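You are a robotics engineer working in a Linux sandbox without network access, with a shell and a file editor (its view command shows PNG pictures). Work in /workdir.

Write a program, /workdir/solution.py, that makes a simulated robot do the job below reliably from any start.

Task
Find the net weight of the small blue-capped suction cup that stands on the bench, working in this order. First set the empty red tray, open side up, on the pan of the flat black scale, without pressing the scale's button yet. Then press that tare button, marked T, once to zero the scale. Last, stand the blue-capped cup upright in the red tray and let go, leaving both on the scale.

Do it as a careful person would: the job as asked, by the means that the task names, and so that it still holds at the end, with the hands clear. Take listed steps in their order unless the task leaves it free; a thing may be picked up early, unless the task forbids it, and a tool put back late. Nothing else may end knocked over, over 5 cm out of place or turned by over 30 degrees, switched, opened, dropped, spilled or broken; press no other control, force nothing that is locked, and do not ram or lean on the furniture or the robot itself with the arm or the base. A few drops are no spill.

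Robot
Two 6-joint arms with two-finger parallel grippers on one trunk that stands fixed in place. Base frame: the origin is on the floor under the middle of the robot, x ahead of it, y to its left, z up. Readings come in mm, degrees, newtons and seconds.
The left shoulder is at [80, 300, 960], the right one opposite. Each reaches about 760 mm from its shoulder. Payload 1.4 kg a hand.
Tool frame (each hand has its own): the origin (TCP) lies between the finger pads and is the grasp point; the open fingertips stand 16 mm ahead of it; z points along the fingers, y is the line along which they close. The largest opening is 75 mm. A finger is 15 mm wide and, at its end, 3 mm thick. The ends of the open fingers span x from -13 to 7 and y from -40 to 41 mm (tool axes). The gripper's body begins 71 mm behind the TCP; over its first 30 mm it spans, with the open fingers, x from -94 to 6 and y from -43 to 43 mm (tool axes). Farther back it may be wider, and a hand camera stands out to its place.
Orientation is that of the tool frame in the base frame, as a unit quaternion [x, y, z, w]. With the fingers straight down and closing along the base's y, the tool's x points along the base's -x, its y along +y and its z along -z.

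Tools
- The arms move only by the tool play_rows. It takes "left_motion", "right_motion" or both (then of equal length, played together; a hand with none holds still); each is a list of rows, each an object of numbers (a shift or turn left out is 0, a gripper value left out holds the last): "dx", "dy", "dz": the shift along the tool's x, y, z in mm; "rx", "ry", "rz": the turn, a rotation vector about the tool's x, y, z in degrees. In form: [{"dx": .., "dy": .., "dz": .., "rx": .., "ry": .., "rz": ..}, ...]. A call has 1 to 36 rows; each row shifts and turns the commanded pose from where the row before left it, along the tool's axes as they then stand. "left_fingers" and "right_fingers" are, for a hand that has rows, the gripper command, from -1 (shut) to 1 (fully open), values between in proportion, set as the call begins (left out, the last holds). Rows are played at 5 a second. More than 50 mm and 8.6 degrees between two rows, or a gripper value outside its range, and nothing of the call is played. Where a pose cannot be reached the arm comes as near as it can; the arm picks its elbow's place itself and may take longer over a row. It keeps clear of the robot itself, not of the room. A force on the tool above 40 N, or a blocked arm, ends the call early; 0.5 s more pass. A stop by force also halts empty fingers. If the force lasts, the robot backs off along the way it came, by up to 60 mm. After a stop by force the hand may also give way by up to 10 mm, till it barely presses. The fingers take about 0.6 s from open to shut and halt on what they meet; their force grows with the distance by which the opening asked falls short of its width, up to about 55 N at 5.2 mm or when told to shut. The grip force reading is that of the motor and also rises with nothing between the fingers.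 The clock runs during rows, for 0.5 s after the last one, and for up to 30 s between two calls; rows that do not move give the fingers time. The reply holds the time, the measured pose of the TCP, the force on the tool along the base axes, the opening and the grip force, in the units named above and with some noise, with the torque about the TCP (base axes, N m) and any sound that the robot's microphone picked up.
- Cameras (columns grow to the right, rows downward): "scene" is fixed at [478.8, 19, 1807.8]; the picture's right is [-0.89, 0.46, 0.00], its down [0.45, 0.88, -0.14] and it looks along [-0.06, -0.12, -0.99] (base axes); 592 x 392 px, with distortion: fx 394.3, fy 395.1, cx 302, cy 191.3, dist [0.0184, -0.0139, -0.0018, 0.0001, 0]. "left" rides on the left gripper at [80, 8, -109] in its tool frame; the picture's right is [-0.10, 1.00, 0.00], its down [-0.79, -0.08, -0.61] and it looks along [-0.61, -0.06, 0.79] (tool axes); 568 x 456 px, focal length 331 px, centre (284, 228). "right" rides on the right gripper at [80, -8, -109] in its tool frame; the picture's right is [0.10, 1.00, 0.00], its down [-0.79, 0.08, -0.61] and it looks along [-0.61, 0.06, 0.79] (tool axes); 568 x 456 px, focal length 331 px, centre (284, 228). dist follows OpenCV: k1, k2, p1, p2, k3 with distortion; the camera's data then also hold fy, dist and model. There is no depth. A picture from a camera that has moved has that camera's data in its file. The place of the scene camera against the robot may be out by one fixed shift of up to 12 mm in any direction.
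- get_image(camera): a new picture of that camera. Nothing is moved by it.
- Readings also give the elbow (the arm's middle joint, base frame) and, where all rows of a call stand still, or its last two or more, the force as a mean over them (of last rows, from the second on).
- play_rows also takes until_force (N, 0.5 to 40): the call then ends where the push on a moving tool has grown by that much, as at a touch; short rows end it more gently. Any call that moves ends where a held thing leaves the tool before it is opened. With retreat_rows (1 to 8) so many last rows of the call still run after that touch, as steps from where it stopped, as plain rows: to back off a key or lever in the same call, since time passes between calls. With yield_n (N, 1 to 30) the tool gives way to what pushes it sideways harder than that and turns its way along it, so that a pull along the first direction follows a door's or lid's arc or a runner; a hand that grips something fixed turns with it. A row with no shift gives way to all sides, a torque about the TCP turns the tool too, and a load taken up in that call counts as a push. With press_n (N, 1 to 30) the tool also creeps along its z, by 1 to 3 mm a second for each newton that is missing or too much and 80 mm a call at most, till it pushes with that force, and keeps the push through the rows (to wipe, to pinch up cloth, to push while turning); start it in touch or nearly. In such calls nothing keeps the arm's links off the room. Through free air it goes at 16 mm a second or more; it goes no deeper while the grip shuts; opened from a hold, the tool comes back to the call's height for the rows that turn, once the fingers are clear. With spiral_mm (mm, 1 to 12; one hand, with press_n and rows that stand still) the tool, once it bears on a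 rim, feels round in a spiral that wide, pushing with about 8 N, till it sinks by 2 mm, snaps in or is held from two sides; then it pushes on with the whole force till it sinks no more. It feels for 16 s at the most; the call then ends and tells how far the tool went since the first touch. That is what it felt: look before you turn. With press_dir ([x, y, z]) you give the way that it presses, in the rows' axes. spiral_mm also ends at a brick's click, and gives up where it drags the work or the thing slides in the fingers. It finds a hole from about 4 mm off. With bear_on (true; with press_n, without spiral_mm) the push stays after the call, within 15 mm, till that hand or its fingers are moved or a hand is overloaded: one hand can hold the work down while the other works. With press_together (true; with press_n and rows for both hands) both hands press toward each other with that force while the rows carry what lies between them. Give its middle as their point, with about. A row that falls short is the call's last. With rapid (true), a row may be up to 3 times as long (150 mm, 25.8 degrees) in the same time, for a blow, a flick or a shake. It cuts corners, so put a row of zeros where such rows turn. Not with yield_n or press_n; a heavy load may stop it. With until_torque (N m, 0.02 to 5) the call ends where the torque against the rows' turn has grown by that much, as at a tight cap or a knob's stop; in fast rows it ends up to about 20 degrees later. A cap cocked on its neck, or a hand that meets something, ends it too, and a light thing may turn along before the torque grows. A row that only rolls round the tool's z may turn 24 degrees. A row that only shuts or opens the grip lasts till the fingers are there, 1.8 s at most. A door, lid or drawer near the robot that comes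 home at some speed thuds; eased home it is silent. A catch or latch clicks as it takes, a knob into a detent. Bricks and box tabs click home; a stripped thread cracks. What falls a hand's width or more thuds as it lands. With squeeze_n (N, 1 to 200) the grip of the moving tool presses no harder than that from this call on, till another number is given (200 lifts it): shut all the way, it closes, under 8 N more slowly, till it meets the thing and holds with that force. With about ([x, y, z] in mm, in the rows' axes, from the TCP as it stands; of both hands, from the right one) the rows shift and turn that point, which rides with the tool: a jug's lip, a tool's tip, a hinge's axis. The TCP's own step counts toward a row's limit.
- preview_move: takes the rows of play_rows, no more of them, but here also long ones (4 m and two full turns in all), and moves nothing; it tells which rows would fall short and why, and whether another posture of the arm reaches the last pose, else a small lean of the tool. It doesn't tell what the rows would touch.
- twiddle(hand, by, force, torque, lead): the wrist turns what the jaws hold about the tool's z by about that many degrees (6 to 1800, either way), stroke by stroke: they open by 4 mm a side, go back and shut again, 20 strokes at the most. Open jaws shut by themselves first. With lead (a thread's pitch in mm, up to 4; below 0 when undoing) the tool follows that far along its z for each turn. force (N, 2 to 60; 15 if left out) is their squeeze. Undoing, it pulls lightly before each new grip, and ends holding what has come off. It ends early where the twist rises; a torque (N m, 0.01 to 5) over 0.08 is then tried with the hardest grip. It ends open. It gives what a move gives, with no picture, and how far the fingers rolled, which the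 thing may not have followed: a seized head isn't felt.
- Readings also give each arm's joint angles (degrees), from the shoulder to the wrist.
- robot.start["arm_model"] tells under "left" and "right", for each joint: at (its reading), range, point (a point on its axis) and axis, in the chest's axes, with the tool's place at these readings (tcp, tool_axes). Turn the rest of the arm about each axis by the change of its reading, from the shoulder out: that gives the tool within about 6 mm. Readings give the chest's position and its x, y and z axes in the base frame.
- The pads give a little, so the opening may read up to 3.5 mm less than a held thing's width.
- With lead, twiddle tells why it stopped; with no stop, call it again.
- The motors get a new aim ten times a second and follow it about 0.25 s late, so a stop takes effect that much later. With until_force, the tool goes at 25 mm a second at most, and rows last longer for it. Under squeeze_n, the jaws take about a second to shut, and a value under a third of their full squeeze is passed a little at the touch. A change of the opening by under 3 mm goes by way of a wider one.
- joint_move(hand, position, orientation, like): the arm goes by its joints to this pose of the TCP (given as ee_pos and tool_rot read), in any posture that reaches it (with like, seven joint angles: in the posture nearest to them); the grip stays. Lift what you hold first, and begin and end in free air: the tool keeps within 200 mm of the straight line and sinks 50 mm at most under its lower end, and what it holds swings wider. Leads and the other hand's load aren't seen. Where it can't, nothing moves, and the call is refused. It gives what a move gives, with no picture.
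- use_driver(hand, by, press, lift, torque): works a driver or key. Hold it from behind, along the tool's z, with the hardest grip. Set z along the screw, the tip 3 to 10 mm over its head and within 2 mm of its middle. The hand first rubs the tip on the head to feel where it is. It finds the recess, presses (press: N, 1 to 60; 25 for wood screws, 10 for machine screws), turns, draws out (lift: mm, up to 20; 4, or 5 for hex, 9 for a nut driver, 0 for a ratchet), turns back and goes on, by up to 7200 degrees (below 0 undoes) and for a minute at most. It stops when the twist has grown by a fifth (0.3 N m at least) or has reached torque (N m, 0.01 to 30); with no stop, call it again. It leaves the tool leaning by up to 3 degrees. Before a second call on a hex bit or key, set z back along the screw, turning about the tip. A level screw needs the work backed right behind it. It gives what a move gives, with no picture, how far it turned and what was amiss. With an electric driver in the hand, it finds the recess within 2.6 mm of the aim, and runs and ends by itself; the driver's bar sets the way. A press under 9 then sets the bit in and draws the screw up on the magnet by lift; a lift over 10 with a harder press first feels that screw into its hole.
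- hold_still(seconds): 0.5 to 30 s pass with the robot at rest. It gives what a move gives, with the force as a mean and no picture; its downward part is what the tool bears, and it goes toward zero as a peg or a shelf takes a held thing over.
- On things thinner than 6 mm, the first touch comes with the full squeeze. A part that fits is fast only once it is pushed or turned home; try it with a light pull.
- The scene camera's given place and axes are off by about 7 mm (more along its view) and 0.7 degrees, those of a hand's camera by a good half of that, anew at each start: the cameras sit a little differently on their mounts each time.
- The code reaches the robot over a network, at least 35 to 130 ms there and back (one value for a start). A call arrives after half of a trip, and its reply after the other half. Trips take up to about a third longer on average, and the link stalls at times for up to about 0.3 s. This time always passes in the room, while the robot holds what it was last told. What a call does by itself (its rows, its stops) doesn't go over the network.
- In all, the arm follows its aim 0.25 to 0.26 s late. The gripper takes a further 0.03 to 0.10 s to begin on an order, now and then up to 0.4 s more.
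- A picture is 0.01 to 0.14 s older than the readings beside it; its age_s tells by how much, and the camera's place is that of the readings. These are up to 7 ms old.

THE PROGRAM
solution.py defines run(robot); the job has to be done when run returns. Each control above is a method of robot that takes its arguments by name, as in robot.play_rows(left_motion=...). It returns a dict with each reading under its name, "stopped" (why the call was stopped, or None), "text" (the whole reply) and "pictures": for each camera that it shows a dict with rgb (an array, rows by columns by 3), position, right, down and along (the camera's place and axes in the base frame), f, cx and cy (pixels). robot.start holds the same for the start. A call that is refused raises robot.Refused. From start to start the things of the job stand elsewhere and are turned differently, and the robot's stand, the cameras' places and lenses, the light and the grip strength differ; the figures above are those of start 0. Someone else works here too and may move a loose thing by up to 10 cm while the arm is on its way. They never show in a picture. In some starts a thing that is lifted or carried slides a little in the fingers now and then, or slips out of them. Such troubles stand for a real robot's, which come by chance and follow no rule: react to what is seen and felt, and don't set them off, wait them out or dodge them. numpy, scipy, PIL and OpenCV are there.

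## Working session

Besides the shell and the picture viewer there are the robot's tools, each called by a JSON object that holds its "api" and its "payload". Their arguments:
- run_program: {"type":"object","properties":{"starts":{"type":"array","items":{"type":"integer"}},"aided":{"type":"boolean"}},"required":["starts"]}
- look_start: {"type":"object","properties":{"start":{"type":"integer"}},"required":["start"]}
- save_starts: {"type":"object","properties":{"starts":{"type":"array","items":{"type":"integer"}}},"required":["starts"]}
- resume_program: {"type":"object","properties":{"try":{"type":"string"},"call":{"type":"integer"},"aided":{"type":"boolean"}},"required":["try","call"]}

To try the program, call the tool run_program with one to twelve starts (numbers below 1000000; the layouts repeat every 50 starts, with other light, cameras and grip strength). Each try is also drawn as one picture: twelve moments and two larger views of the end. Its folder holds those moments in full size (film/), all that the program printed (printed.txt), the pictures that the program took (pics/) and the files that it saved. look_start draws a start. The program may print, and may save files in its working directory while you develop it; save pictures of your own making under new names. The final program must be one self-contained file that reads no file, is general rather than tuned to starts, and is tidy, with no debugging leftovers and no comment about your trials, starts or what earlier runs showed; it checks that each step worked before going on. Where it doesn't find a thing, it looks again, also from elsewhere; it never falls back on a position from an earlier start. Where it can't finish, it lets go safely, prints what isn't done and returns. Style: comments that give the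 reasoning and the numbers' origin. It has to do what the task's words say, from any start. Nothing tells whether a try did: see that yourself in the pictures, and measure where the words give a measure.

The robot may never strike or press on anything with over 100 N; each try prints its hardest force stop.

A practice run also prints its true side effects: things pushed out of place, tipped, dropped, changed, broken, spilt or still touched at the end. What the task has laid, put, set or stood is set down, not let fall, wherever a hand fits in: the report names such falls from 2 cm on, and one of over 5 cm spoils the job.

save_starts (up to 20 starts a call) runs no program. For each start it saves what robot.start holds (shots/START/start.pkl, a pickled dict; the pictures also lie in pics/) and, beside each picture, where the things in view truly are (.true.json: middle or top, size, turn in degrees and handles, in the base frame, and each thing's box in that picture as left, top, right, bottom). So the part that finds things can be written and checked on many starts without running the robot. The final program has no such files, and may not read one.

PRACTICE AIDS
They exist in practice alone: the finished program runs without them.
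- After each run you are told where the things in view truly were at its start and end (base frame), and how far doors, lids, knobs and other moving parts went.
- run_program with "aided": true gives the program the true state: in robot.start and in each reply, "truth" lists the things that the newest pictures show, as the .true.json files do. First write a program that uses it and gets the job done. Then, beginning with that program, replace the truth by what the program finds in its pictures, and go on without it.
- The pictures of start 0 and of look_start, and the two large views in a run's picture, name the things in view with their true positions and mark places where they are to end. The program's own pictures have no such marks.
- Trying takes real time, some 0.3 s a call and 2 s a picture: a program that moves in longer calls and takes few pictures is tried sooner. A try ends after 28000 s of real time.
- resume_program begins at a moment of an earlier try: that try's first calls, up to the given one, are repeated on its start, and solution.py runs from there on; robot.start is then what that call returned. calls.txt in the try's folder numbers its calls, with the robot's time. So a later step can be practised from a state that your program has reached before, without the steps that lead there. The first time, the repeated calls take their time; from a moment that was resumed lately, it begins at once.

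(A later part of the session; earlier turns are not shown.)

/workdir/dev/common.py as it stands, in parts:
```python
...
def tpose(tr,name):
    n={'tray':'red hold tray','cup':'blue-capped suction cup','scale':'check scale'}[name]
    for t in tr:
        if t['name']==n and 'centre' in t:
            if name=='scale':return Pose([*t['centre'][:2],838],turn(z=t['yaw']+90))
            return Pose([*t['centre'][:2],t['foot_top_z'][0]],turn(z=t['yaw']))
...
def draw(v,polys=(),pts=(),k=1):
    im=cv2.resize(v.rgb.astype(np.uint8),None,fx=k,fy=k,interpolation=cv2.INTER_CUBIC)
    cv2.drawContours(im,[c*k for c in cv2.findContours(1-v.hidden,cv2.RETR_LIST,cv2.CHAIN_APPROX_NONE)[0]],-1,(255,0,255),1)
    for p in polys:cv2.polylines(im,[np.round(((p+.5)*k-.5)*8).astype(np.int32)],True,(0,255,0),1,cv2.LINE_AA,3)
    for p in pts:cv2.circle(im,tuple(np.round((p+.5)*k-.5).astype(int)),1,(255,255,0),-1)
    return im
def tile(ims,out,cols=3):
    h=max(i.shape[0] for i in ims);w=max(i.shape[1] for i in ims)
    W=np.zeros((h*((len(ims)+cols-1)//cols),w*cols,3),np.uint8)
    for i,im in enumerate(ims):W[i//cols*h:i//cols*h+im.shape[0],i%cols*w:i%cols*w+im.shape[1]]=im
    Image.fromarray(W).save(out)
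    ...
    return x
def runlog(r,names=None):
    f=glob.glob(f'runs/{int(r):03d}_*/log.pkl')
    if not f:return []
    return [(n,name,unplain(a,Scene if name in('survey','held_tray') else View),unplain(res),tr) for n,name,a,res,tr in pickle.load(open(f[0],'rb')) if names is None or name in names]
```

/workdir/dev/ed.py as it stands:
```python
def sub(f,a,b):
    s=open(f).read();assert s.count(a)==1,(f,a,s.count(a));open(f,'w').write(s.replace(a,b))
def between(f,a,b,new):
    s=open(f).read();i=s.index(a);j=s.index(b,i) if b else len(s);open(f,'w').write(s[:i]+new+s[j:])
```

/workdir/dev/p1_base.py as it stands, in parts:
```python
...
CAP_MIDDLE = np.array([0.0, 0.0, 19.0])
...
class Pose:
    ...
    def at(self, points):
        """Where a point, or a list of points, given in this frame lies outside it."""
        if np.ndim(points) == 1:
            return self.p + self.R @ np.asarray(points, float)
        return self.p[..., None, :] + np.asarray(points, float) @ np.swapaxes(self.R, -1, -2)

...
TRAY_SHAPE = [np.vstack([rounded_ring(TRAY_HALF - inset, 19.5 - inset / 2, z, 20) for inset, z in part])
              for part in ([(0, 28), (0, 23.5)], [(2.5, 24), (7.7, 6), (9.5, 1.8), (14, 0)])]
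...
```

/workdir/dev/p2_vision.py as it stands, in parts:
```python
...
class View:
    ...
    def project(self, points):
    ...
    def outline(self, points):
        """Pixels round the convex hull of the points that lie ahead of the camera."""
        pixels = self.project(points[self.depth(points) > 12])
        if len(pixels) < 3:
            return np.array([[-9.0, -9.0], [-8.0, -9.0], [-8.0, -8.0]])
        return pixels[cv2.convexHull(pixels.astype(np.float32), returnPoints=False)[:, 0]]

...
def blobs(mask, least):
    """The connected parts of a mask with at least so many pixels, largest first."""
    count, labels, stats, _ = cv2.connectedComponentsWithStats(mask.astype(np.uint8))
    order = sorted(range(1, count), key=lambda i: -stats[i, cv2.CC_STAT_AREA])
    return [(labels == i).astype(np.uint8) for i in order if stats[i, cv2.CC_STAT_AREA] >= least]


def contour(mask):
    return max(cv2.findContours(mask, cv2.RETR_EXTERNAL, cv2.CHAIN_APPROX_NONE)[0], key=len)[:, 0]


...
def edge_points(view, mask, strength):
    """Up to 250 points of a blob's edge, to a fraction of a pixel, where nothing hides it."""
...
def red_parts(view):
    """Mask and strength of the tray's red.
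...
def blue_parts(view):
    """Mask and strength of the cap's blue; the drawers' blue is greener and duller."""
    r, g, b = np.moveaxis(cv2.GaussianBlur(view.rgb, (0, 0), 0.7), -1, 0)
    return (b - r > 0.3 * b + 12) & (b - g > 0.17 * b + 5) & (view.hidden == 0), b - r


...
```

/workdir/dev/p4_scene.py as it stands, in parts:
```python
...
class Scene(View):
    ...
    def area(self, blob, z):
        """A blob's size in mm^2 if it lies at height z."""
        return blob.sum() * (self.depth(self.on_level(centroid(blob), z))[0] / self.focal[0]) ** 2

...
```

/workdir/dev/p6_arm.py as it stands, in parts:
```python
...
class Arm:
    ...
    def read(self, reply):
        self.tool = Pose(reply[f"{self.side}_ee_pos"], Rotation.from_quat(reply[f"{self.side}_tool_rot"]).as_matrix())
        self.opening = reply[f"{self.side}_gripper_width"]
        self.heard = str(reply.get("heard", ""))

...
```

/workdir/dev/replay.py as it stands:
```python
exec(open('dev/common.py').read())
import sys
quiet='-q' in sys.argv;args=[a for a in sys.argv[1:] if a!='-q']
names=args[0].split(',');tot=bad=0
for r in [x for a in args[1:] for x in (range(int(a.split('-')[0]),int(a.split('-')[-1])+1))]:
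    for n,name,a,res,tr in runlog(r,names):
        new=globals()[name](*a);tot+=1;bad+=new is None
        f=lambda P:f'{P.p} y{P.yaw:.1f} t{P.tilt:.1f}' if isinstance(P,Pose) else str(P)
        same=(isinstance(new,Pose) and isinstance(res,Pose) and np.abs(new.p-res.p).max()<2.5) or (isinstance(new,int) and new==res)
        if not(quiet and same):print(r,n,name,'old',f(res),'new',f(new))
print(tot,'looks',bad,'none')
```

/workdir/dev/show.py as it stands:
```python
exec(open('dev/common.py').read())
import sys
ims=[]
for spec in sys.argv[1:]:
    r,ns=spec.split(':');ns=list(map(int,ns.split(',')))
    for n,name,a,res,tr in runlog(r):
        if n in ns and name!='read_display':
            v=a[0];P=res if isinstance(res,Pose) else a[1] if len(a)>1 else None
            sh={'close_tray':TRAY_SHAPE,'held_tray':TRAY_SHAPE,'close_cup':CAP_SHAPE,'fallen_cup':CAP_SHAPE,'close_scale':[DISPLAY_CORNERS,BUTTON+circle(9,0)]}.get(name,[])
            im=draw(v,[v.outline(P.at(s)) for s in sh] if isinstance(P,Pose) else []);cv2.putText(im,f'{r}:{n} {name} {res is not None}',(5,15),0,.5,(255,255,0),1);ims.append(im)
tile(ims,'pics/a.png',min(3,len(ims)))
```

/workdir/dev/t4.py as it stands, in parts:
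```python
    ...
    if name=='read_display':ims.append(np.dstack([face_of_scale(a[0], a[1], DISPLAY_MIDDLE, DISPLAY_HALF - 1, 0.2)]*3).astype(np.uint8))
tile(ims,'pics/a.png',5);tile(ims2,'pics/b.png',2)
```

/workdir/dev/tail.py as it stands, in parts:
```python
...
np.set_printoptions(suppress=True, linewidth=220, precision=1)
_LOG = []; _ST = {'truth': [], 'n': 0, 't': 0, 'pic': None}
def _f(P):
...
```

{"api": "run_program", "payload": {"starts": [0,17,2,3,4,6], "aided": true}}

```text
start 0: the program ran to its end; ended at 140 s after 78 calls; force stops 0; side effects: none; picture: runs/006_start0/film.png
truly, at the start (base frame, mm): red hold tray middle [564.0, 6.0, 834.0], turned -71.0 degrees; check scale pan top [548.0, -340.0, 838.0], turned -90.0 degrees; check scale tare button middle [444.0, -395.0, 839.0], slid to -0.0 (shut 0.0, open 2.0); blue-capped suction cup middle [394.0, -65.0, 841.0], turned 71.0 degrees; red hold tray top [564.0, 6.0, 824.0], turned -71.0 degrees; check scale middle [530.0, -340.0, 829.0], turned -90.0 degrees; spares drawer middle [562.0, -232.0, 701.0], slid to 0.0 (shut 0.0, open 340.0)
truly, at the end (base frame, mm): red hold tray middle [552.0, -342.0, 852.0], turned -175.0 degrees; check scale pan top [548.0, -340.0, 838.0], turned -90.0 degrees; check scale tare button middle [444.0, -395.0, 839.0], slid to -0.0 (shut 0.0, open 2.0); blue-capped suction cup middle [557.0, -339.0, 863.0], turned 27.0 degrees; red hold tray top [552.0, -342.0, 842.0], turned -175.0 degrees; check scale middle [530.0, -340.0, 829.0], turned -90.0 degrees
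truly, parts that move: check scale tare button slides from 0 (shut) to 2 (open) mm: -0 at the start, -0 to 2 on the way, -0 at the end; spares drawer slides from 0 (shut) to 340 (open) mm: 0 at the start, 0 to 0 on the way, 0 at the end; tool drawer slides from 0 (shut) to 340 (open) mm: 0 at the start, 0 to 0 on the way, 0 at the end
3 -69.1 817.7] yaw0.2 tilt2.6 d[ 2.2 -1.2 -0.6] 0.0s TRUE tray[551.0, -342.0]z838.0 y-175.0 t0 cup[394.0, -65.0]z820.0 y71.0 t0 scale[530.0, -340.0]z820.0 y-90.0 t0
     [64] fingers 0 -> 27.2 f21.4 at [389.4 -69.2 840.6]
     [65] t114.9 r to [389.4 -69.2 858.6] yaw30.1 tilt20.8 err[-0.9 -0.7 -2.1] F[0.3, -0.5, -2.2] w27.2 lw146
  [66] close_cup: [390.3 -76.5 833.8] yaw0.7 tilt21.1 d[ 2.3 -7.3  0.2] 0.0s TRUE tray[551.0, -342.0]z838.0 y-175.0 t0 cup[392.0, -63.0]z835.0 y70.0 t1 scale[530.0, -340.0]z820.0 y-90.0 t0
  grip change [-3.9 -1.7  0.4] [22.2 -3.9  0.6]
     [67] t120.5 r to [ 552.2 -337.5  880.5] yaw-6.9 tilt38.1 err[0.4 0.2 3.5] F[-5.6, 2.4, 0.3] w27.1 lw110
  [68] close_cup: [ 564.2 -331.6  864.5] yaw-37.0 tilt26.1 d[7.7 6.1 4. ] 0.0s TRUE tray[551.0, -342.0]z838.0 y-175.0 t0 cup[555.0, -336.0]z856.0 y28.0 t22 scale[530.0, -340.0]z820.0 y-90.0 t0
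  grip change [ 1.3 -0.6 -0.2] [-23.9   8.9  -0.8]
     [69] t123.8 r to [ 552.6 -338.3  870.2] yaw-10.6 tilt13.6 err[ 0.1 -0.2  1.9] F[3.0, -1.1, 0.8] w27.1 lw26
     [70] t125.2 r to [ 552.6 -338.3  860.2] yaw-10.6 tilt13.6 err[ 1.5 -0.1  6.1] F[2.5, -1.1, 4.9] w27.1 lw29 touch
     [71] fingers 52.0 -> 52.2 f0.1 at [ 552.8 -337.8  858.8]
     [72] t128.7 r to [ 547.8 -337.4  940. ] yaw-10.9 tilt13.5 err[0.2 0.  3.1] F[-3.1, 0.4, -1.7] w52.2 lw3
     [73] fingers 75.0 -> 74.8 f0.0 at [ 548.  -337.6  942.6]
     [74] t133.6 r to [ 203.4 -504.6 1000. ] yaw-27.5 tilt10.0 err[0.2 0.3 2.2] F[4.6, -4.2, 3.6] w74.8 lw56
SURVEY [75] t133.6 scale [ 529.  -339.3  838. ] yaw-0.3 tilt0.0 (1.82) tray [ 552.2 -341.3  838. ] yaw5.4 tilt0.0 cup [ 557.3 -335.2  842. ] yaw0.0 tilt0.0 shift [ 4.5  6.1 -0. ] TRUE tray[552.0, -342.0]z838.0 y-175.0 t0 cup[557.0, -339.0]z842.0 y27.0 t0 scale[530.0, -340.0]z820.0 y-90.0 t0
     [76] t137.2 r to [ 427.  -364.3  940. ] yaw-5.2 tilt13.9 err[0.7 0.6 1.1] F[-5.3, -0.1, -1.3] w74.8 lw105
  [77] close_scale: [ 531.3 -333.4  834.5] yaw-0.8 tilt1.7 d[ 0.  -1.   0.2] 0.0s TRUE tray[552.0, -342.0]z838.0 y-175.0 t0 cup[557.0, -339.0]z842.0 y27.0 t0 scale[530.0, -340.0]z820.0 y-90.0 t0
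  calib right [ 1.4  1.  -0.5] offset [ 2.8  4.5 -2.8] cam [  77.    -7.4 -103.7] [1.56, 1.67]
  [77] read_display: 16 0.0s TRUE tray[552.0, -342.0]z838.0 y-175.0 t0 cup[557.0, -339.0]z842.0 y27.0 t0 scale[530.0, -340.0]z820.0 y-90.0 t0
     [78] t139.9 r to [ 203.4 -504.6 1000. ] yaw-27.5 tilt10.0 err[-0.2  1.  -0.7] F[3.1, -3.8, 1.7] w74.8 lw56
Done. Net weight of the cup: 16 g.
END calls 78 time 139.9

start 17: the program ran to its end; ended at 135 s after 76 calls; force stops 0; side effects: none; picture: runs/006_start17/film.png
truly, at the start (base frame, mm): red hold tray middle [618.0, 4.0, 834.0], turned -162.0 degrees; check scale pan top [548.0, -314.0, 838.0], turned -90.0 degrees; check scale tare button middle [444.0, -369.0, 839.0], slid to -0.0 (shut 0.0, open 2.0); blue-capped suction cup middle [420.0, 63.0, 841.0], turned -169.0 degrees; red hold tray top [618.0, 4.0, 824.0], turned -162.0 degrees; check scale middle [530.0, -314.0, 829.0], turned -90.0 degrees; spares drawer middle [562.0, -132.0, 701.0], slid to 0.0 (shut 0.0, open 340.0)
truly, at the end (base frame, mm): red hold tray middle [553.0, -316.0, 852.0], turned -180.0 degrees; check scale pan top [548.0, -314.0, 838.0], turned -90.0 degrees; check scale tare button middle [444.0, -369.0, 839.0], slid to -0.0 (shut 0.0, open 2.0); blue-capped suction cup middle [555.0, -313.0, 863.0], turned 148.0 degrees; red hold tray top [553.0, -316.0, 842.0], turned -180.0 degrees; check scale middle [530.0, -314.0, 829.0], turned -90.0 degrees
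truly, parts that move: check scale tare button slides from 0 (shut) to 2 (open) mm: -0 at the start, -0 to 2 on the way, -0 at the end; spares drawer slides from 0 (shut) to 340 (open) mm: 0 at the start, 0 to 0 on the way, 0 at the end; tool drawer slides from 0 (shut) to 340 (open) mm: 0 at the start, 0 to 0 on the way, 0 at the end
aw-0.4 tilt2.3 d[ 1.3 -0.7  0.5] 0.0s TRUE tray[553.0, -316.0]z838.0 y-180.0 t0 cup[420.0, 63.0]z820.0 y-169.0 t0 scale[530.0, -314.0]z820.0 y-90.0 t0
     [62] fingers 0 -> 27.0 f22.0 at [420.9  65.3 847.6]
     [63] t107.8 r to [420.9  65.3 865.6] yaw44.4 tilt22.4 err[-0.8 -1.4 -3.2] F[-3.3, -3.8, -3.1] w27.0 lw46
  [64] close_cup: [421.4  67.6 828.7] yaw-0.0 tilt12.6 d[  0.8   3.  -10.7] 0.0s TRUE tray[553.0, -316.0]z838.0 y-180.0 t0 cup[418.0, 62.0]z835.0 y-168.0 t0 scale[530.0, -314.0]z820.0 y-90.0 t0
  grip change [-7.  -8.2  9.1] [  9.4 -11.2   0.1]
     [65] t113.8 r to [ 544.6 -314.1  889.4] yaw0.1 tilt33.8 err[-0.4  1.  -0.1] F[-9.4, 1.1, -0.6] w27.0 lw113
  [66] close_cup: [ 549.9 -314.2  857.8] yaw-43.9 tilt15.0 d[-4.4 -1.6  0.8] 0.0s TRUE tray[553.0, -316.0]z838.0 y-180.0 t0 cup[543.0, -312.0]z854.0 y148.0 t9 scale[530.0, -314.0]z820.0 y-90.0 t0
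  grip change [ 9.2  9.5 -0.2] [-9.4 12.9  0.2]
     [67] t116.3 r to [ 557.8 -313.8  879.3] yaw0.2 tilt18.0 err[-0.2 -0.3  0.4] F[-6.7, 0.9, -0.2] w27.0 lw37
     [68] t117.7 r to [ 557.8 -313.8  869.3] yaw0.2 tilt18.0 err[0.1 0.6 5.6] F[0.3, 0.2, 5.1] w27.0 lw40 touch
     [69] fingers 52.0 -> 52.0 f0.1 at [ 558.2 -313.2  875.7]
     [70] t121.5 r to [ 558.2 -313.2  940. ] yaw0.3 tilt18.3 err[-0.6  0.   0.9] F[-9.5, 0.9, -2.1] w52.0 lw14
     [71] fingers 75.0 -> 75.0 f0.0 at [ 557.8 -313.5  941.4]
     [72] t127.9 r to [ 203.4 -504.8 1000. ] yaw-27.5 tilt10.0 err[ 2.1 -1.2  0.9] F[2.3, -3.3, 2.4] w75.0 lw56
SURVEY [73] t127.9 scale [ 531.  -311.8  838. ] yaw-0.3 tilt0.0 (1.89) tray [ 553.  -312.7  838. ] yaw0.5 tilt0.0 cup [ 555.2 -309.7  842. ] yaw0.0 tilt0.0 shift [ 7.  -3.2 -0. ] TRUE tray[553.0, -316.0]z838.0 y-180.0 t0 cup[555.0, -313.0]z842.0 y148.0 t0 scale[530.0, -314.0]z820.0 y-90.0 t0
     [74] t131.8 r to [ 427.2 -341.9  940. ] yaw-0.8 tilt14.2 err[-1.9 -1.9 -1.6] F[-2.5, 0.5, -0.6] w75.0 lw110
  [75] close_scale: [ 531.9 -314.6  834. ] yaw-0.7 tilt1.1 d[-0.3 -0.2  0.6] 0.1s TRUE tray[553.0, -316.0]z838.0 y-180.0 t0 cup[555.0, -313.0]z842.0 y148.0 t0 scale[530.0, -314.0]z820.0 y-90.0 t0
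  calib right [-0.8  0.7 -0.4] offset [ 2.1 -0.5 -2.1] cam [  76.6   -5.2 -108.1] [1.27, 1.46]
  [75] read_display: 16 0.0s TRUE tray[553.0, -316.0]z838.0 y-180.0 t0 cup[555.0, -313.0]z842.0 y148.0 t0 scale[530.0, -314.0]z820.0 y-90.0 t0
     [76] t134.7 r to [ 203.4 -504.8 1000. ] yaw-27.5 tilt10.0 err[-2.1  0.   1.4] F[3.9, -1.8, 1.5] w75.0 lw56
Done. Net weight of the cup: 16 g.
END calls 76 time 134.7

start 2: the program ran to its end; ended at 135 s after 83 calls; force stops 0; side effects: none; picture: runs/006_start2/film.png
truly, at the start (base frame, mm): red hold tray middle [518.0, -106.0, 834.0], turned 86.0 degrees; check scale pan top [548.0, -410.0, 838.0], turned -90.0 degrees; check scale tare button middle [444.0, -465.0, 839.0], slid to -0.0 (shut 0.0, open 2.0); blue-capped suction cup middle [469.0, 19.0, 841.0], turned -94.0 degrees; red hold tray top [518.0, -106.0, 824.0], turned 86.0 degrees; check scale middle [530.0, -410.0, 829.0], turned -90.0 degrees; spares drawer middle [562.0, -232.0, 701.0], slid to 0.0 (shut 0.0, open 340.0)
truly, at the end (base frame, mm): red hold tray middle [553.0, -414.0, 852.0], turned 1.0 degrees; check scale pan top [548.0, -410.0, 838.0], turned -90.0 degrees; check scale tare button middle [444.0, -465.0, 839.0], slid to -0.0 (shut 0.0, open 2.0); blue-capped suction cup middle [548.0, -404.0, 863.0], turned -157.0 degrees; red hold tray top [553.0, -414.0, 842.0], turned 1.0 degrees; check scale middle [530.0, -410.0, 829.0], turned -90.0 degrees
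truly, parts that move: check scale tare button slides from 0 (shut) to 2 (open) mm: -0 at the start, -0 to 2 on the way, -0 at the end; spares drawer slides from 0 (shut) to 340 (open) mm: 0 at the start, 0 to 0 on the way, 0 at the end; tool drawer slides from 0 (shut) to 340 (open) mm: 0 at the start, 0 to 0 on the way, 0 at the end
0.0 tilt0.0 shift [ 6.2  0.9 -0. ] TRUE tray[553.0, -414.0]z838.0 y1.0 t0 cup[548.0, -404.0]z842.0 y-157.0 t0 scale[530.0, -410.0]z820.0 y-90.0 t0
Looking again: the cup is not in sight.
SURVEY [77] t125.2 scale [ 528.8 -403.3  838. ] yaw0.4 tilt0.0 (1.86) tray [ 549.5 -405.5  838. ] yaw1.6 tilt0.0 cup [462.8  21.9 820. ] yaw0.0 tilt0.0 shift [ 6.2  0.9 -0. ] TRUE tray[553.0, -414.0]z838.0 y1.0 t0 cup[548.0, -404.0]z842.0 y-157.0 t0 scale[530.0, -410.0]z820.0 y-90.0 t0
Looking again: the cup is not in sight.
SURVEY [78] t125.2 scale [ 528.8 -403.3  838. ] yaw0.5 tilt0.0 (1.87) tray [ 549.6 -405.4  838. ] yaw1.5 tilt0.0 cup [462.8  21.9 820. ] yaw0.0 tilt0.0 shift [ 6.2  0.9 -0. ] TRUE tray[553.0, -414.0]z838.0 y1.0 t0 cup[548.0, -404.0]z842.0 y-157.0 t0 scale[530.0, -410.0]z820.0 y-90.0 t0
Looking again: the cup is not in sight.
SURVEY [79] t125.2 scale [ 528.8 -403.3  838. ] yaw0.5 tilt0.0 (1.86) tray [ 549.5 -405.4  838. ] yaw1.6 tilt0.0 cup [462.8  21.9 820. ] yaw0.0 tilt0.0 shift [ 6.2  0.9 -0. ] TRUE tray[553.0, -414.0]z838.0 y1.0 t0 cup[548.0, -404.0]z842.0 y-157.0 t0 scale[530.0, -410.0]z820.0 y-90.0 t0
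Looking again: the cup is not in sight.
SURVEY [80] t125.2 scale [ 528.8 -403.4  838. ] yaw0.5 tilt0.0 (1.86) tray [ 549.6 -405.4  838. ] yaw1.6 tilt0.0 cup [462.8  21.9 820. ] yaw0.0 tilt0.0 shift [ 6.2  0.9 -0. ] TRUE tray[553.0, -414.0]z838.0 y1.0 t0 cup[548.0, -404.0]z842.0 y-157.0 t0 scale[530.0, -410.0]z820.0 y-90.0 t0
Looking again: the cup is not in sight.
SURVEY [81] t125.2 scale [ 528.8 -403.3  838. ] yaw0.4 tilt0.0 (1.86) tray [ 549.6 -405.5  838. ] yaw1.5 tilt0.0 cup [462.8  21.9 820. ] yaw0.0 tilt0.0 shift [ 6.2  0.9 -0. ] TRUE tray[553.0, -414.0]z838.0 y1.0 t0 cup[548.0, -404.0]z842.0 y-157.0 t0 scale[530.0, -410.0]z820.0 y-90.0 t0
Looking again: the cup is not in sight.
SURVEY [82] t125.2 scale [ 528.8 -403.3  838. ] yaw0.4 tilt0.0 (1.87) tray [ 549.5 -405.4  838. ] yaw1.5 tilt0.0 cup [462.8  21.9 820. ] yaw0.0 tilt0.0 shift [ 6.2  0.9 -0. ] TRUE tray[553.0, -414.0]z838.0 y1.0 t0 cup[548.0, -404.0]z842.0 y-157.0 t0 scale[530.0, -410.0]z820.0 y-90.0 t0
Looking again: the cup is not in sight.
SURVEY [83] t125.2 scale [ 528.8 -403.3  838. ] yaw0.4 tilt0.0 (1.87) tray [ 549.6 -405.4  838. ] yaw1.5 tilt0.0 cup [462.8  21.9 820. ] yaw0.0 tilt0.0 shift [ 6.2  0.9 -0. ] TRUE tray[553.0, -414.0]z838.0 y1.0 t0 cup[548.0, -404.0]z842.0 y-157.0 t0 scale[530.0, -410.0]z820.0 y-90.0 t0
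Looking again: the cup is not in sight.
END calls 83 time 125.2

start 3: the program ran to its end; ended at 318 s after 170 calls; force stops 0; side effects: none; picture: runs/006_start3/film.png
truly, at the start (base frame, mm): red hold tray middle [649.0, 59.0, 834.0], turned 118.0 degrees; check scale pan top [548.0, -173.0, 838.0], turned -90.0 degrees; check scale tare button middle [444.0, -228.0, 839.0], slid to -0.0 (shut 0.0, open 2.0); blue-capped suction cup middle [515.0, 215.0, 841.0], turned 31.0 degrees; red hold tray top [649.0, 59.0, 824.0], turned 118.0 degrees; check scale middle [530.0, -173.0, 829.0], turned -90.0 degrees; spares drawer middle [562.0, -82.0, 701.0], slid to 0.0 (shut 0.0, open 340.0)
truly, at the end (base frame, mm): red hold tray middle [552.0, 48.0, 834.0], turned 60.0 degrees; check scale pan top [548.0, -173.0, 838.0], turned -90.0 degrees; check scale tare button middle [444.0, -228.0, 839.0], slid to -0.0 (shut 0.0, open 2.0); blue-capped suction cup middle [515.0, 215.0, 841.0], turned 31.0 degrees; red hold tray top [552.0, 48.0, 824.0], turned 60.0 degrees; check scale middle [530.0, -173.0, 829.0], turned -90.0 degrees; spares drawer middle [562.0, -82.0, 701.0], slid to 0.0 (shut 0.0, open 340.0)
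truly, parts that move: check scale tare button slides from 0 (shut) to 2 (open) mm: -0 at the start, -0 to -0 on the way, -0 at the end; spares drawer slides from 0 (shut) to 340 (open) mm: 0 at the start, 0 to 0 on the way, 0 at the end; tool drawer slides from 0 (shut) to 340 (open) mm: 0 at the start, 0 to 0 on the way, 0 at the end
up[515.0, 215.0]z820.0 y31.0 t0 scale[530.0, -173.0]z820.0 y-90.0 t0
     [155] t292.1 r to [467.8 106.6 853.5] yaw63.6 tilt33.4 err[-1.3 -3.3 -4.4] F[-3.4, -1.3, 2.7] w42.1 lw38
     [156] t293.3 r to [467.8 106.6 853.5] yaw63.6 tilt33.4 err[0.4 3.1 0.3] F[-7.9, -8.8, -0.7] w42.1 lw38
     [157] t294.4 r to [467.8 106.6 853.5] yaw63.6 tilt33.4 err[ 2.1 -2.1  1.1] F[-6.7, -8.4, -1.5] w42.1 lw38
  [158] close_tray: [556.8  55.9 833.1] yaw59.8 tilt3.7 d[ 1.3 -8.8  0.8] 0.0s TRUE tray[552.0, 48.0]z820.0 y60.0 t0 cup[515.0, 215.0]z820.0 y31.0 t0 scale[530.0, -173.0]z820.0 y-90.0 t0
Looking again: the tray is not where it was seen before.
     [159] t296.5 r to [469.9 104.5 940. ] yaw63.5 tilt33.4 err[ 2.   0.  -1.4] F[1.1, 1.7, 0.2] w42.1 lw10
     [160] fingers 75.0 -> 75.1 f0.0 at [471.9 104.  938.2]
     [161] t303.6 r to [ 203.4 -504.9 1000. ] yaw-27.5 tilt10.0 err[-2.3  4.9 -1. ] F[1.5, 0.0, 1.1] w75.1 lw56
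SURVEY [162] t303.6 scale [ 526.9 -169.3  838. ] yaw-0.1 tilt0.0 (1.91) tray [549.2  50.4 820. ] yaw60.4 tilt0.0 cup [513.  215.4 820. ] yaw0.0 tilt0.0 shift [6.7 3.  0. ] TRUE tray[552.0, 48.0]z820.0 y60.0 t0 cup[515.0, 215.0]z820.0 y31.0 t0
PLAN tray right grip [ 0.  96.5 24. ] yaw0.0 tilt31.0 end [ 547.9 -169.4  838. ] yaw-0.1 tilt0.0 0.8s
     [163] t310.6 r to [427.6  65.7 946.7] yaw63.4 tilt34.0 err[4.  1.8 0.7] F[3.4, 2.8, 1.3] w75.1 lw61
  [164] close_tray: [557.8  68.8 834.4] yaw63.6 tilt3.3 d[ 0.9 -1.   0.5] 0.0s TRUE tray[552.0, 48.0]z820.0 y60.0 t0 cup[515.0, 215.0]z820.0 y31.0 t0 scale[530.0, -173.0]z820.0 y-90.0 t0
  calib right [-1.  -3.2  3.2] offset [7.  4.6 8.5] cam [  82.6   -7.8 -105. ] [1.42, 1.31]
     [165] t312.7 r to [470.3 111.1 890.2] yaw63.2 tilt34.1 err[ 0.7 -0.1 -0. ] F[-9.7, -11.0, -1.9] w75.1 lw26
     [166] fingers 42.0 -> 42.1 f0.3 at [470.9 111.5 890.5]
  [167] close_tray: [556.1  65.2 832.3] yaw63.7 tilt2.8 d[-1.8 -3.6 -2.1] 0.0s TRUE tray[552.0, 48.0]z820.0 y60.0 t0 cup[515.0, 215.0]z820.0 y31.0 t0 scale[530.0, -173.0]z820.0 y-90.0 t0
     [168] t316.4 r to [468.5 107.5 853.2] yaw63.4 tilt33.5 err[-0.6  0.2 -1.1] F[-1.6, -1.4, 3.2] w42.1 lw38
  [169] close_tray: [555.   58.4 832.2] yaw60.3 tilt3.6 d[-1.1 -6.8 -0.1] 0.0s TRUE tray[552.0, 48.0]z820.0 y60.0 t0 cup[515.0, 215.0]z820.0 y31.0 t0 scale[530.0, -173.0]z820.0 y-90.0 t0
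Looking again: the tray is not where it was seen before.
     [170] t318.4 r to [467.9 107.7 940. ] yaw63.5 tilt33.5 err[ 0.8 -0.7 -0.1] F[-7.3, -8.6, -2.7] w42.1 lw10
END calls 170 time 318.4

start 4: the program ran to its end; ended at 129 s after 74 calls; force stops 0; side effects: none; picture: runs/006_start4/film.png
truly, at the start (base frame, mm): red hold tray middle [627.0, -85.0, 834.0], turned 148.0 degrees; check scale pan top [548.0, -410.0, 838.0], turned -90.0 degrees; check scale tare button middle [444.0, -465.0, 839.0], slid to -0.0 (shut 0.0, open 2.0); blue-capped suction cup middle [474.0, 29.0, 841.0], turned 91.0 degrees; red hold tray top [627.0, -85.0, 824.0], turned 148.0 degrees; check scale middle [530.0, -410.0, 829.0], turned -90.0 degrees; spares drawer middle [562.0, -232.0, 701.0], slid to 0.0 (shut 0.0, open 340.0)
truly, at the end (base frame, mm): red hold tray middle [564.0, -413.0, 852.0], turned -180.0 degrees; check scale pan top [548.0, -410.0, 838.0], turned -90.0 degrees; check scale tare button middle [444.0, -465.0, 839.0], slid to -0.0 (shut 0.0, open 2.0); blue-capped suction cup middle [571.0, -416.0, 863.0], turned 37.0 degrees; red hold tray top [564.0, -413.0, 842.0], turned -180.0 degrees; check scale middle [530.0, -410.0, 829.0], turned -90.0 degrees
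truly, parts that move: check scale tare button slides from 0 (shut) to 2 (open) mm: -0 at the start, -0 to 2 on the way, -0 at the end; spares drawer slides from 0 (shut) to 340 (open) mm: 0 at the start, 0 to 0 on the way, 0 at the end; tool drawer slides from 0 (shut) to 340 (open) mm: 0 at the start, 0 to 0 on the way, 0 at the end
7 r to [466.1  42.9 869.2] yaw42.6 tilt32.1 err[-1. -1. -4.] F[-0.1, -0.9, -2.1] w28.4 lw68
  [60] close_cup: [462.3  43.7 845.4] yaw-3.1 tilt6.6 d[-4.2 -0.6  3.1] 0.0s TRUE tray[553.0, -410.0]z838.0 y-180.0 t0 cup[471.0, 31.0]z832.0 y94.0 t1 scale[530.0, -410.0]z820.0 y-90.0 t0
  grip change [ 1.3 -0.  -3. ] [ 1.4 -7.8  0.8]
     [61] t107.4 r to [ 555.8 -415.4  882.6] yaw-17.0 tilt35.1 err[1.3 1.4 1.5] F[-8.3, 1.9, -1.1] w27.1 lw97
  [62] close_cup: [ 556.5 -414.5  863.3] yaw-62.0 tilt6.2 d[-1.5 -1.9 -0.8] 0.0s TRUE tray[553.0, -410.0]z838.0 y-180.0 t0 cup[557.0, -409.0]z850.0 y39.0 t7 scale[530.0, -410.0]z820.0 y-90.0 t0
  grip change [0.7 1.3 0.7] [ 2.7  4.7 -0.4]
     [63] t109.2 r to [ 557.1 -415.3  873.3] yaw-17.0 tilt33.7 err[ 0.2 -1.   1.4] F[-5.1, 1.9, 1.0] w27.0 lw94
     [64] t110.6 r to [ 557.1 -415.3  863.3] yaw-17.0 tilt33.7 err[ 6.9 -1.3 11.5] F[4.1, -0.9, 7.5] w27.0 lw98 touch
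     [65] t112.3 r to [ 557.1 -415.3  859.3] yaw-17.0 tilt33.7 err[ 9.4 -1.7 15.3] F[-0.5, -0.5, 4.8] w27.0 lw99 touch
     [66] t113.9 r to [ 557.1 -415.3  855.3] yaw-17.0 tilt33.7 err[10.9 -3.7 19.4] F[3.0, 0.2, 8.5] w27.0 lw100 touch
     [67] fingers 52.0 -> 52.4 f0.2 at [ 566.5 -418.5  867.6]
     [68] t117.4 r to [ 566.5 -418.5  940. ] yaw-17.0 tilt36.2 err[ 0.3  0.3 -5.6] F[-0.7, 0.7, -2.9] w52.4 lw70
     [69] fingers 75.0 -> 75.1 f0.0 at [ 567.6 -418.8  938.4]
     [70] t122.5 r to [ 203.2 -504.8 1000. ] yaw-27.5 tilt10.0 err[-1.   1.9 -3. ] F[1.9, -1.1, 3.7] w75.1 lw56
SURVEY [71] t122.5 scale [ 533.9 -408.1  838. ] yaw0.2 tilt0.0 (1.81) tray [ 566.2 -411.8  838. ] yaw0.3 tilt0.0 cup [ 571.1 -412.5  842. ] yaw0.0 tilt0.0 shift [  2.9 -13.5   0. ] TRUE tray[564.0, -413.0]z838.0 y-180.0 t0 cup[571.0, -416.0]z842.0 y37.0 t0 scale[530.0, -410.0]z820.0 y-90.0 t0
     [72] t126.0 r to [ 427.2 -441.6  940. ] yaw-7.4 tilt18.9 err[ 2.5 -0.8 -1.8] F[-2.3, 0.8, -0.3] w75.1 lw106
  [73] close_scale: [ 541. -419.  848.] yaw-2.4 tilt4.0 d[-0.2 -1.3 -0.1] 0.0s TRUE tray[564.0, -413.0]z838.0 y-180.0 t0 cup[571.0, -416.0]z842.0 y37.0 t0 scale[530.0, -410.0]z820.0 y-90.0 t0
  calib right [ 1.7 -3.6 -2.6] offset [ 1.3 -6.4  2.3] cam [  85.1   -5.7 -116.4] [1.44, 1.16]
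  [73] read_display: 16 0.0s TRUE tray[564.0, -413.0]z838.0 y-180.0 t0 cup[571.0, -416.0]z842.0 y37.0 t0 scale[530.0, -410.0]z820.0 y-90.0 t0
     [74] t128.6 r to [ 203.2 -504.8 1000. ] yaw-27.5 tilt10.0 err[-1.6 -0.4 -2.1] F[2.6, -3.0, 2.2] w75.1 lw56
Done. Net weight of the cup: 16 g.
END calls 74 time 128.6

start 6: the program ran to its end; ended at 129 s after 74 calls; force stops 0; side effects: none; picture: runs/006_start6/film.png
truly, at the start (base frame, mm): red hold tray middle [432.0, 270.0, 834.0], turned 13.0 degrees; check scale pan top [498.0, 36.0, 838.0], turned -90.0 degrees; check scale tare button middle [394.0, -19.0, 839.0], slid to -0.0 (shut 0.0, open 2.0); blue-capped suction cup middle [507.0, 516.0, 841.0], turned -36.0 degrees; red hold tray top [432.0, 270.0, 824.0], turned 13.0 degrees; spares drawer middle [512.0, -132.0, 701.0], slid to 0.0 (shut 0.0, open 340.0); check scale middle [480.0, 36.0, 829.0], turned -90.0 degrees
truly, at the end (base frame, mm): red hold tray middle [502.0, 34.0, 852.0], turned -1.0 degrees; check scale pan top [498.0, 36.0, 838.0], turned -90.0 degrees; check scale tare button middle [394.0, -19.0, 839.0], slid to -0.0 (shut 0.0, open 2.0); blue-capped suction cup middle [503.0, 29.0, 863.0], turned -97.0 degrees; red hold tray top [502.0, 34.0, 842.0], turned -1.0 degrees; tool drawer middle [512.0, -562.0, 701.0], slid to 0.0 (shut 0.0, open 340.0)
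truly, parts that move: check scale tare button slides from 0 (shut) to 2 (open) mm: -0 at the start, -0 to 2 on the way, -0 at the end; spares drawer slides from 0 (shut) to 340 (open) mm: 0 at the start, 0 to 0 on the way, 0 at the end; tool drawer slides from 0 (shut) to 340 (open) mm: 0 at the start, 0 to 0 on the way, 0 at the end; emergency stop slides from 0 (shut) to 8 (open) mm: 0 at the start, 0 to 0 on the way, 0 at the end; belt direction switch turns from 0 (shut) to 60 (open) degrees: 0 at the start, 0 to 0 on the way, 0 at the end; belt speed switch turns from 0 (shut) to 60 (open) degrees: 0 at the start, 0 to 0 on the way, 0 at the end; belt stop button slides from 0 (shut) to 4 (open) mm: -0 at the start, -0 to -0 on the way, -0 at the end; belt start button slides from 0 (shut) to 4 (open) mm: -0 at the start, -0 to -0 on the way, -0 at the end
rr[ 0.6 -0.3  1.1] F[-1.0, -0.4, 0.4] w61.4 lw69
  [58] close_cup: [510.9 520.1 825. ] yaw2.8 tilt4.9 d[-1.5  0.4 -0.1] 0.0s TRUE tray[502.0, 34.0]z838.0 y-1.0 t0 cup[507.0, 516.0]z820.0 y-36.0 t0
     [59] fingers 0 -> 27.4 f22.7 at [511.4 518.6 847.4]
     [60] t97.7 l to [511.4 518.6 865.4] yaw32.5 tilt24.2 err[-2.7 -1.  -5.7] F[0.2, 0.7, -2.0] w27.4 lw64
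     [61] t98.9 l to [511.4 518.6 865.4] yaw32.5 tilt24.2 err[-0.9 -0.7 -0.5] F[-1.1, 0.1, -2.9] w27.4 lw64
  [62] close_cup: [510.6 513.7 841.9] yaw2.5 tilt7.5 d[-1.2 -4.8 -0. ] 0.0s TRUE tray[502.0, 34.0]z838.0 y-1.0 t0 cup[507.0, 513.0]z837.0 y-36.0 t1
  grip change [0.6 1.2 0.3] [ 8.6 -2.1 -0.5]
     [63] t105.6 l to [500.6  24.  885.4] yaw-28.2 tilt27.6 err[0.  0.1 2.1] F[-3.2, 2.8, 0.5] w27.4 lw51
  [64] close_cup: [503.   25.2 865.2] yaw-57.9 tilt10.8 d[3.5 2.1 1. ] 0.0s TRUE tray[502.0, 34.0]z838.0 y-1.0 t0 cup[502.0, 32.0]z857.0 y-97.0 t8 scale[480.0, 36.0]z820.0 y-90.0 t0
  grip change [ 0.6  0.1 -0.9] [-10.6   1.8   0.4]
     [65] t107.6 l to [501.5  23.7 874.5] yaw-28.2 tilt20.4 err[-0.3 -0.4  2.1] F[-4.5, 3.3, -0.4] w27.4 lw27
     [66] t109.2 l to [501.5  23.7 864.5] yaw-28.2 tilt20.4 err[ 2.2 -0.9  4.7] F[-10.0, 5.4, -0.1] w27.4 lw30 touch
     [67] fingers 52.0 -> 52.4 f0.0 at [503.5  22.9 867.8]
     [68] t112.5 l to [499.3  25.5 940. ] yaw-28.2 tilt21.0 err[-1.5  1.   1.9] F[-6.4, 2.6, -2.5] w52.4 lw7
     [69] fingers 75.0 -> 75.1 f0.1 at [498.8  25.9 950.4]
     [70] t118.9 l to [ 203.2  504.8 1000. ] yaw27.5 tilt10.0 err[ 0.7 -2.1  0.6] F[2.8, 3.4, 2.9] w75.1 lw56
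SURVEY [71] t118.9 scale [473.6  38.  838. ] yaw-1.0 tilt0.0 (1.89) tray [496.2  35.9 838. ] yaw179.1 tilt0.0 cup [497.   31.9 842. ] yaw0.0 tilt0.0 shift [1.9 6.5 0. ] TRUE tray[502.0, 34.0]z838.0 y-1.0 t0 cup[503.0, 29.0]z842.0 y-97.0 t0
     [72] t124.5 r to [370.3   6.8 940. ] yaw9.0 tilt15.9 err[-2.6 -1.8 -2.3] F[-2.7, -4.0, -1.6] w75.1 lw59
  [73] close_scale: [477.6  41.8 841.6] yaw-1.2 tilt2.1 d[ 0.2 -0.3  0. ] 0.1s TRUE tray[502.0, 34.0]z838.0 y-1.0 t0 cup[503.0, 29.0]z842.0 y-97.0 t0 scale[480.0, 36.0]z820.0 y-90.0 t0
  calib right [ 1.2 -1.8 -0.3] offset [ 2.8 -1.7  1.5] cam [  74.6   -3.2 -105. ] [1.06, 1.42]
  [73] read_display: 16 0.0s TRUE tray[502.0, 34.0]z838.0 y-1.0 t0 cup[503.0, 29.0]z842.0 y-97.0 t0 scale[480.0, 36.0]z820.0 y-90.0 t0
     [74] t129.3 r to [ 203.2 -504.8 1000. ] yaw-27.5 tilt10.0 err[-0.2 -1.4  1.3] F[5.5, -3.7, 2.6] w75.1 lw56
Done. Net weight of the cup: 16 g.
END calls 74 time 129.3
```

```bash
cd /workdir/dev; python3 - <<'E'
from ed import *
sub('common.py',"""    f=glob.glob(f'runs/{int(r):03d}_*/log.pkl')
""","""    f=glob.glob(rundir(r)+'/log.pkl')
""")
sub('common.py',"def runlog(","""def rundir(r):
    a=str(r).split('_');return f'runs/{int(a[0]):03d}_start'+(a[1] if len(a)>1 else '*')
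def runs(args):
    out=[]
    for a in args:
        if '_' in a:out.append(a);continue
        for k in range(int(a.split('-')[0]),int(a.split('-')[-1])+1):out+=[f"{k}_{d.split('start')[1]}" for d in sorted(glob.glob(rundir(k)))]
    return out
def runlog(""")
sub('replay.py',"[x for a in args[1:] for x in (range(int(a.split('-')[0]),int(a.split('-')[-1])+1))]","runs(args[1:])")
sub('tail.py',"_LOG = []; ","""_print = print; _OUT = open('dev.txt', 'w')
def print(*a):
    _print(*a, file=_OUT, flush=True)
    if str(a[0]).startswith(('Done', 'Not done', 'END')): _print(*a)
_LOG = []; """)
E
cd ..; cat > brief.sh <<'E'
#!/bin/bash
for r in "$@"; do for d in /workdir/runs/$(printf %03d $r)_*; do echo "== ${d##*/}"; f=$d/dev.txt; [ -f $f ] || f=$d/printed.txt
grep -E "PLAN|Looking|!!|: None [0-9]|Done|done|END|Error|Traceback" $f | grep -v "\['heard: click'\] None" | sed 's/ TRUE.*//; s/; the commanded pose.*//; s/  */ /g' | cut -c1-150 | uniq -c | sed 's/^ *1 //'; done; done
E
./brief.sh 6; grep -h "held tray" runs/006*/printed.txt; python3 dev/show.py 6_0:66,68 6_17:64 6_3:167,169 6_2:83
```

```text
== 006_start0
PLAN tray right grip [ 0. 96.5 24. ] yaw0.0 tilt21.5 end [ 552.3 -338.2 838. ] yaw0.0 tilt0.0 2.2s
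Looking again: the tray is not where it was seen before.
PLAN tray right grip [-66.5 0. 24. ] yaw-90.0 tilt21.5 end [ 552.3 -338.2 838. ] yaw5.0 tilt0.0 2.8s
PLAN cup right grip [ 0. 0. 23.] yaw30.0 tilt20.0 end [ 552.1 -341.3 842. ] yaw-39.6 tilt0.0 1.6s
Done. Net weight of the cup: 16 g.
END calls 78 time 139.9
== 006_start17
PLAN tray right grip [ -0. -96.5 24. ] yaw-0.0 tilt40.7 end [ 551.5 -311.1 838. ] yaw-0.1 tilt0.0 3.8s
PLAN cup right grip [ 0. 0. 23.] yaw45.0 tilt20.0 end [ 552.8 -312.7 842. ] yaw-44.5 tilt0.0 1.5s
Done. Net weight of the cup: 16 g.
END calls 76 time 134.7
== 006_start2
PLAN tray right grip [ 0. 96.5 24. ] yaw0.0 tilt21.5 end [ 549.2 -402.4 838. ] yaw1.0 tilt0.0 4.5s
PLAN cup right grip [ 0. 0. 23.] yaw45.0 tilt20.0 end [ 549.5 -405.5 842. ] yaw-58.5 tilt0.0 1.3s
     10 Looking again: the cup is not in sight.
END calls 83 time 125.2
== 006_start3
PLAN tray left grip [66.5 0. 24. ] yaw-90.0 tilt35.8 end [550. 50. 820.] yaw60.0 tilt0.0 0.7s
PLAN tray right grip [ 0. 96.5 24. ] yaw0.0 tilt31.0 end [ 547.9 -169.3 838. ] yaw-0.1 tilt0.0 0.7s
Looking again: the tray is not where it was seen before.
PLAN tray right grip [ 0. 96.5 24. ] yaw0.0 tilt31.0 end [ 547.9 -169.4 838. ] yaw-0.2 tilt0.0 0.8s
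Looking again: the tray is not where it was seen before.
PLAN tray right grip [ 0. 96.5 24. ] yaw0.0 tilt31.0 end [ 547.9 -169.4 838. ] yaw-0.2 tilt0.0 0.8s
Looking again: the tray is not where it was seen before.
PLAN tray right grip [ 0. 96.5 24. ] yaw0.0 tilt31.0 end [ 547.9 -169.3 838. ] yaw-0.1 tilt0.0 0.7s
Looking again: the tray is not where it was seen before.
PLAN tray right grip [ 0. 96.5 24. ] yaw0.0 tilt31.0 end [ 547.9 -169.4 838. ] yaw-0.1 tilt0.0 0.7s
Looking again: the tray is not where it was seen before.
PLAN tray right grip [ 0. 96.5 24. ] yaw0.0 tilt31.0 end [ 547.9 -169.4 838. ] yaw-0.2 tilt0.0 0.8s
Looking again: the tray is not where it was seen before.
PLAN tray right grip [ 0. 96.5 24. ] yaw0.0 tilt31.0 end [ 547.9 -169.4 838. ] yaw-0.1 tilt0.0 0.8s
Looking again: the tray is not where it was seen before.
PLAN tray right grip [ 0. 96.5 24. ] yaw0.0 tilt31.0 end [ 547.9 -169.4 838. ] yaw-0.1 tilt0.0 0.7s
Looking again: the tray is not where it was seen before.
PLAN tray right grip [ 0. 96.5 24. ] yaw0.0 tilt31.0 end [ 547.9 -169.4 838. ] yaw-0.2 tilt0.0 0.7s
Looking again: the tray is not where it was seen before.
PLAN tray right grip [ 0. 96.5 24. ] yaw0.0 tilt31.0 end [ 547.9 -169.3 838. ] yaw-0.1 tilt0.0 0.8s
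Looking again: the tray is not where it was seen before.
PLAN tray right grip [ 0. 96.5 24. ] yaw0.0 tilt31.0 end [ 547.9 -169.3 838. ] yaw-0.1 tilt0.0 0.8s
Looking again: the tray is not where it was seen before.
PLAN tray right grip [ 0. 96.5 24. ] yaw0.0 tilt31.0 end [ 547.9 -169.4 838. ] yaw-0.1 tilt0.0 0.8s
Looking again: the tray is not where it was seen before.
END calls 170 time 318.4
== 006_start4
PLAN tray right grip [ 0. 96.5 24. ] yaw180.0 tilt31.0 end [ 553.3 -408.5 838. ] yaw180.0 tilt0.0 2.7s
PLAN cup right grip [ 0. 0. 23.] yaw45.0 tilt25.0 end [ 555. -409.2 842. ] yaw-59.6 tilt0.0 1.5s
Done. Net weight of the cup: 16 g.
END calls 74 time 128.6
== 006_start6
PLAN tray left grip [ 0. 96.5 24. ] yaw0.0 tilt21.5 end [496. 39. 838.] yaw0.0 tilt0.0 1.2s
PLAN cup left grip [ 0. 0. 23.] yaw30.0 tilt20.0 end [496.1 36. 842. ] yaw-60.9 tilt0.0 0.7s
Done. Net weight of the cup: 16 g.
END calls 74 time 129.3
  held tray [-2.1 -1.   0. ] 1.3148378506732001
  held tray [ 2.6  7.1 -0. ] 0.7965179338837061
  held tray [ 2.   5.1 -0. ] 0.37465235475335135
  held tray [ 4.5  0.1 -0. ] 0.3421338800571334
  held tray [ 8.  14.4 -0. ] 0.2386976030706478
  held tray [-0.5 -3.3  0. ] -0.08252454191620018
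```

View /workdir/pics/a.png

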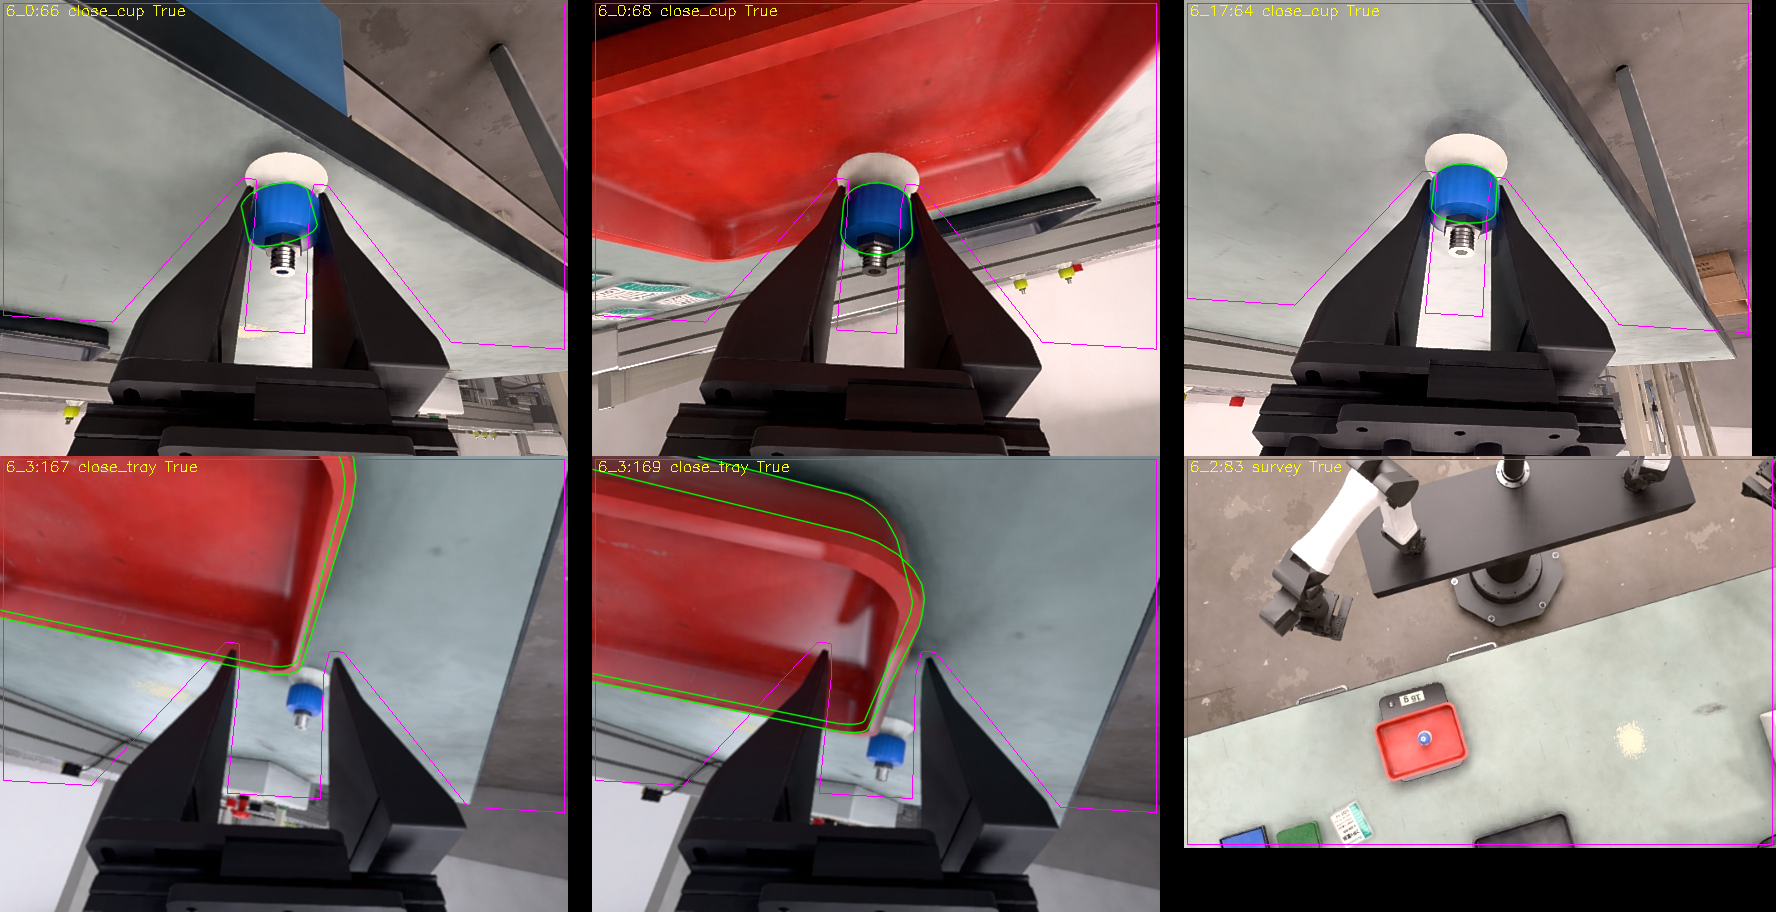

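```bash
cd /workdir; cat > dev/t5.py <<'E'
exec(open('dev/common.py').read())
ims=[]
for r in ['6_2','6_0','6_4','6_6','6_17','5']:
    n,name,a,res,tr=runlog(r,['survey'])[-1];v=a[0];c=v.project(tpose(tr,'cup').at(CAP_MIDDLE)).astype(int)
    m=blue_parts(v)[0];sl=np.s_[c[1]-16:c[1]+16,c[0]-16:c[0]+16]
    print(r,[(int(b.sum()),int(v.area(b,820)),round(1.3*cv2.minEnclosingCircle(contour(b))[1]**2)) for b in blobs(cv2.morphologyEx(m.astype(np.uint8), cv2.MORPH_CLOSE, np.ones((3, 3))),5)])
    ims.append(cv2.resize(np.vstack([v.rgb[sl],v.rgb[sl]*m[sl][...,None]]).astype(np.uint8),None,fx=6,fy=6,interpolation=0))
tile(ims,'pics/a.png',6)
ims=[]
for r,k in [('6_3',169),('6_3',158)]:
  for n,name,a,res,tr in runlog(r,['close_tray']):
    if n==k:
        v=a[0];m,s=red_parts(v);e=np.vstack([edge_points(v,b,s) for b in blobs(m,400)])
        v.rgb=255*(v.rgb/255)**.6
        ims.append(draw(v,[v.outline(a[1].at(x)) for x in TRAY_SHAPE],e))
tile(ims,'pics/b.png',2)
E
python3 dev/t5.py
```

```text
6_2 [(501, 3055, 635), (29, 184, 26)]
6_0 [(71, 474, 40)]
6_4 [(224, 1155, 281), (73, 383, 45)]
6_6 [(128, 493, 73)]
6_17 [(112, 502, 61)]
5 [(162, 484, 93)]
```

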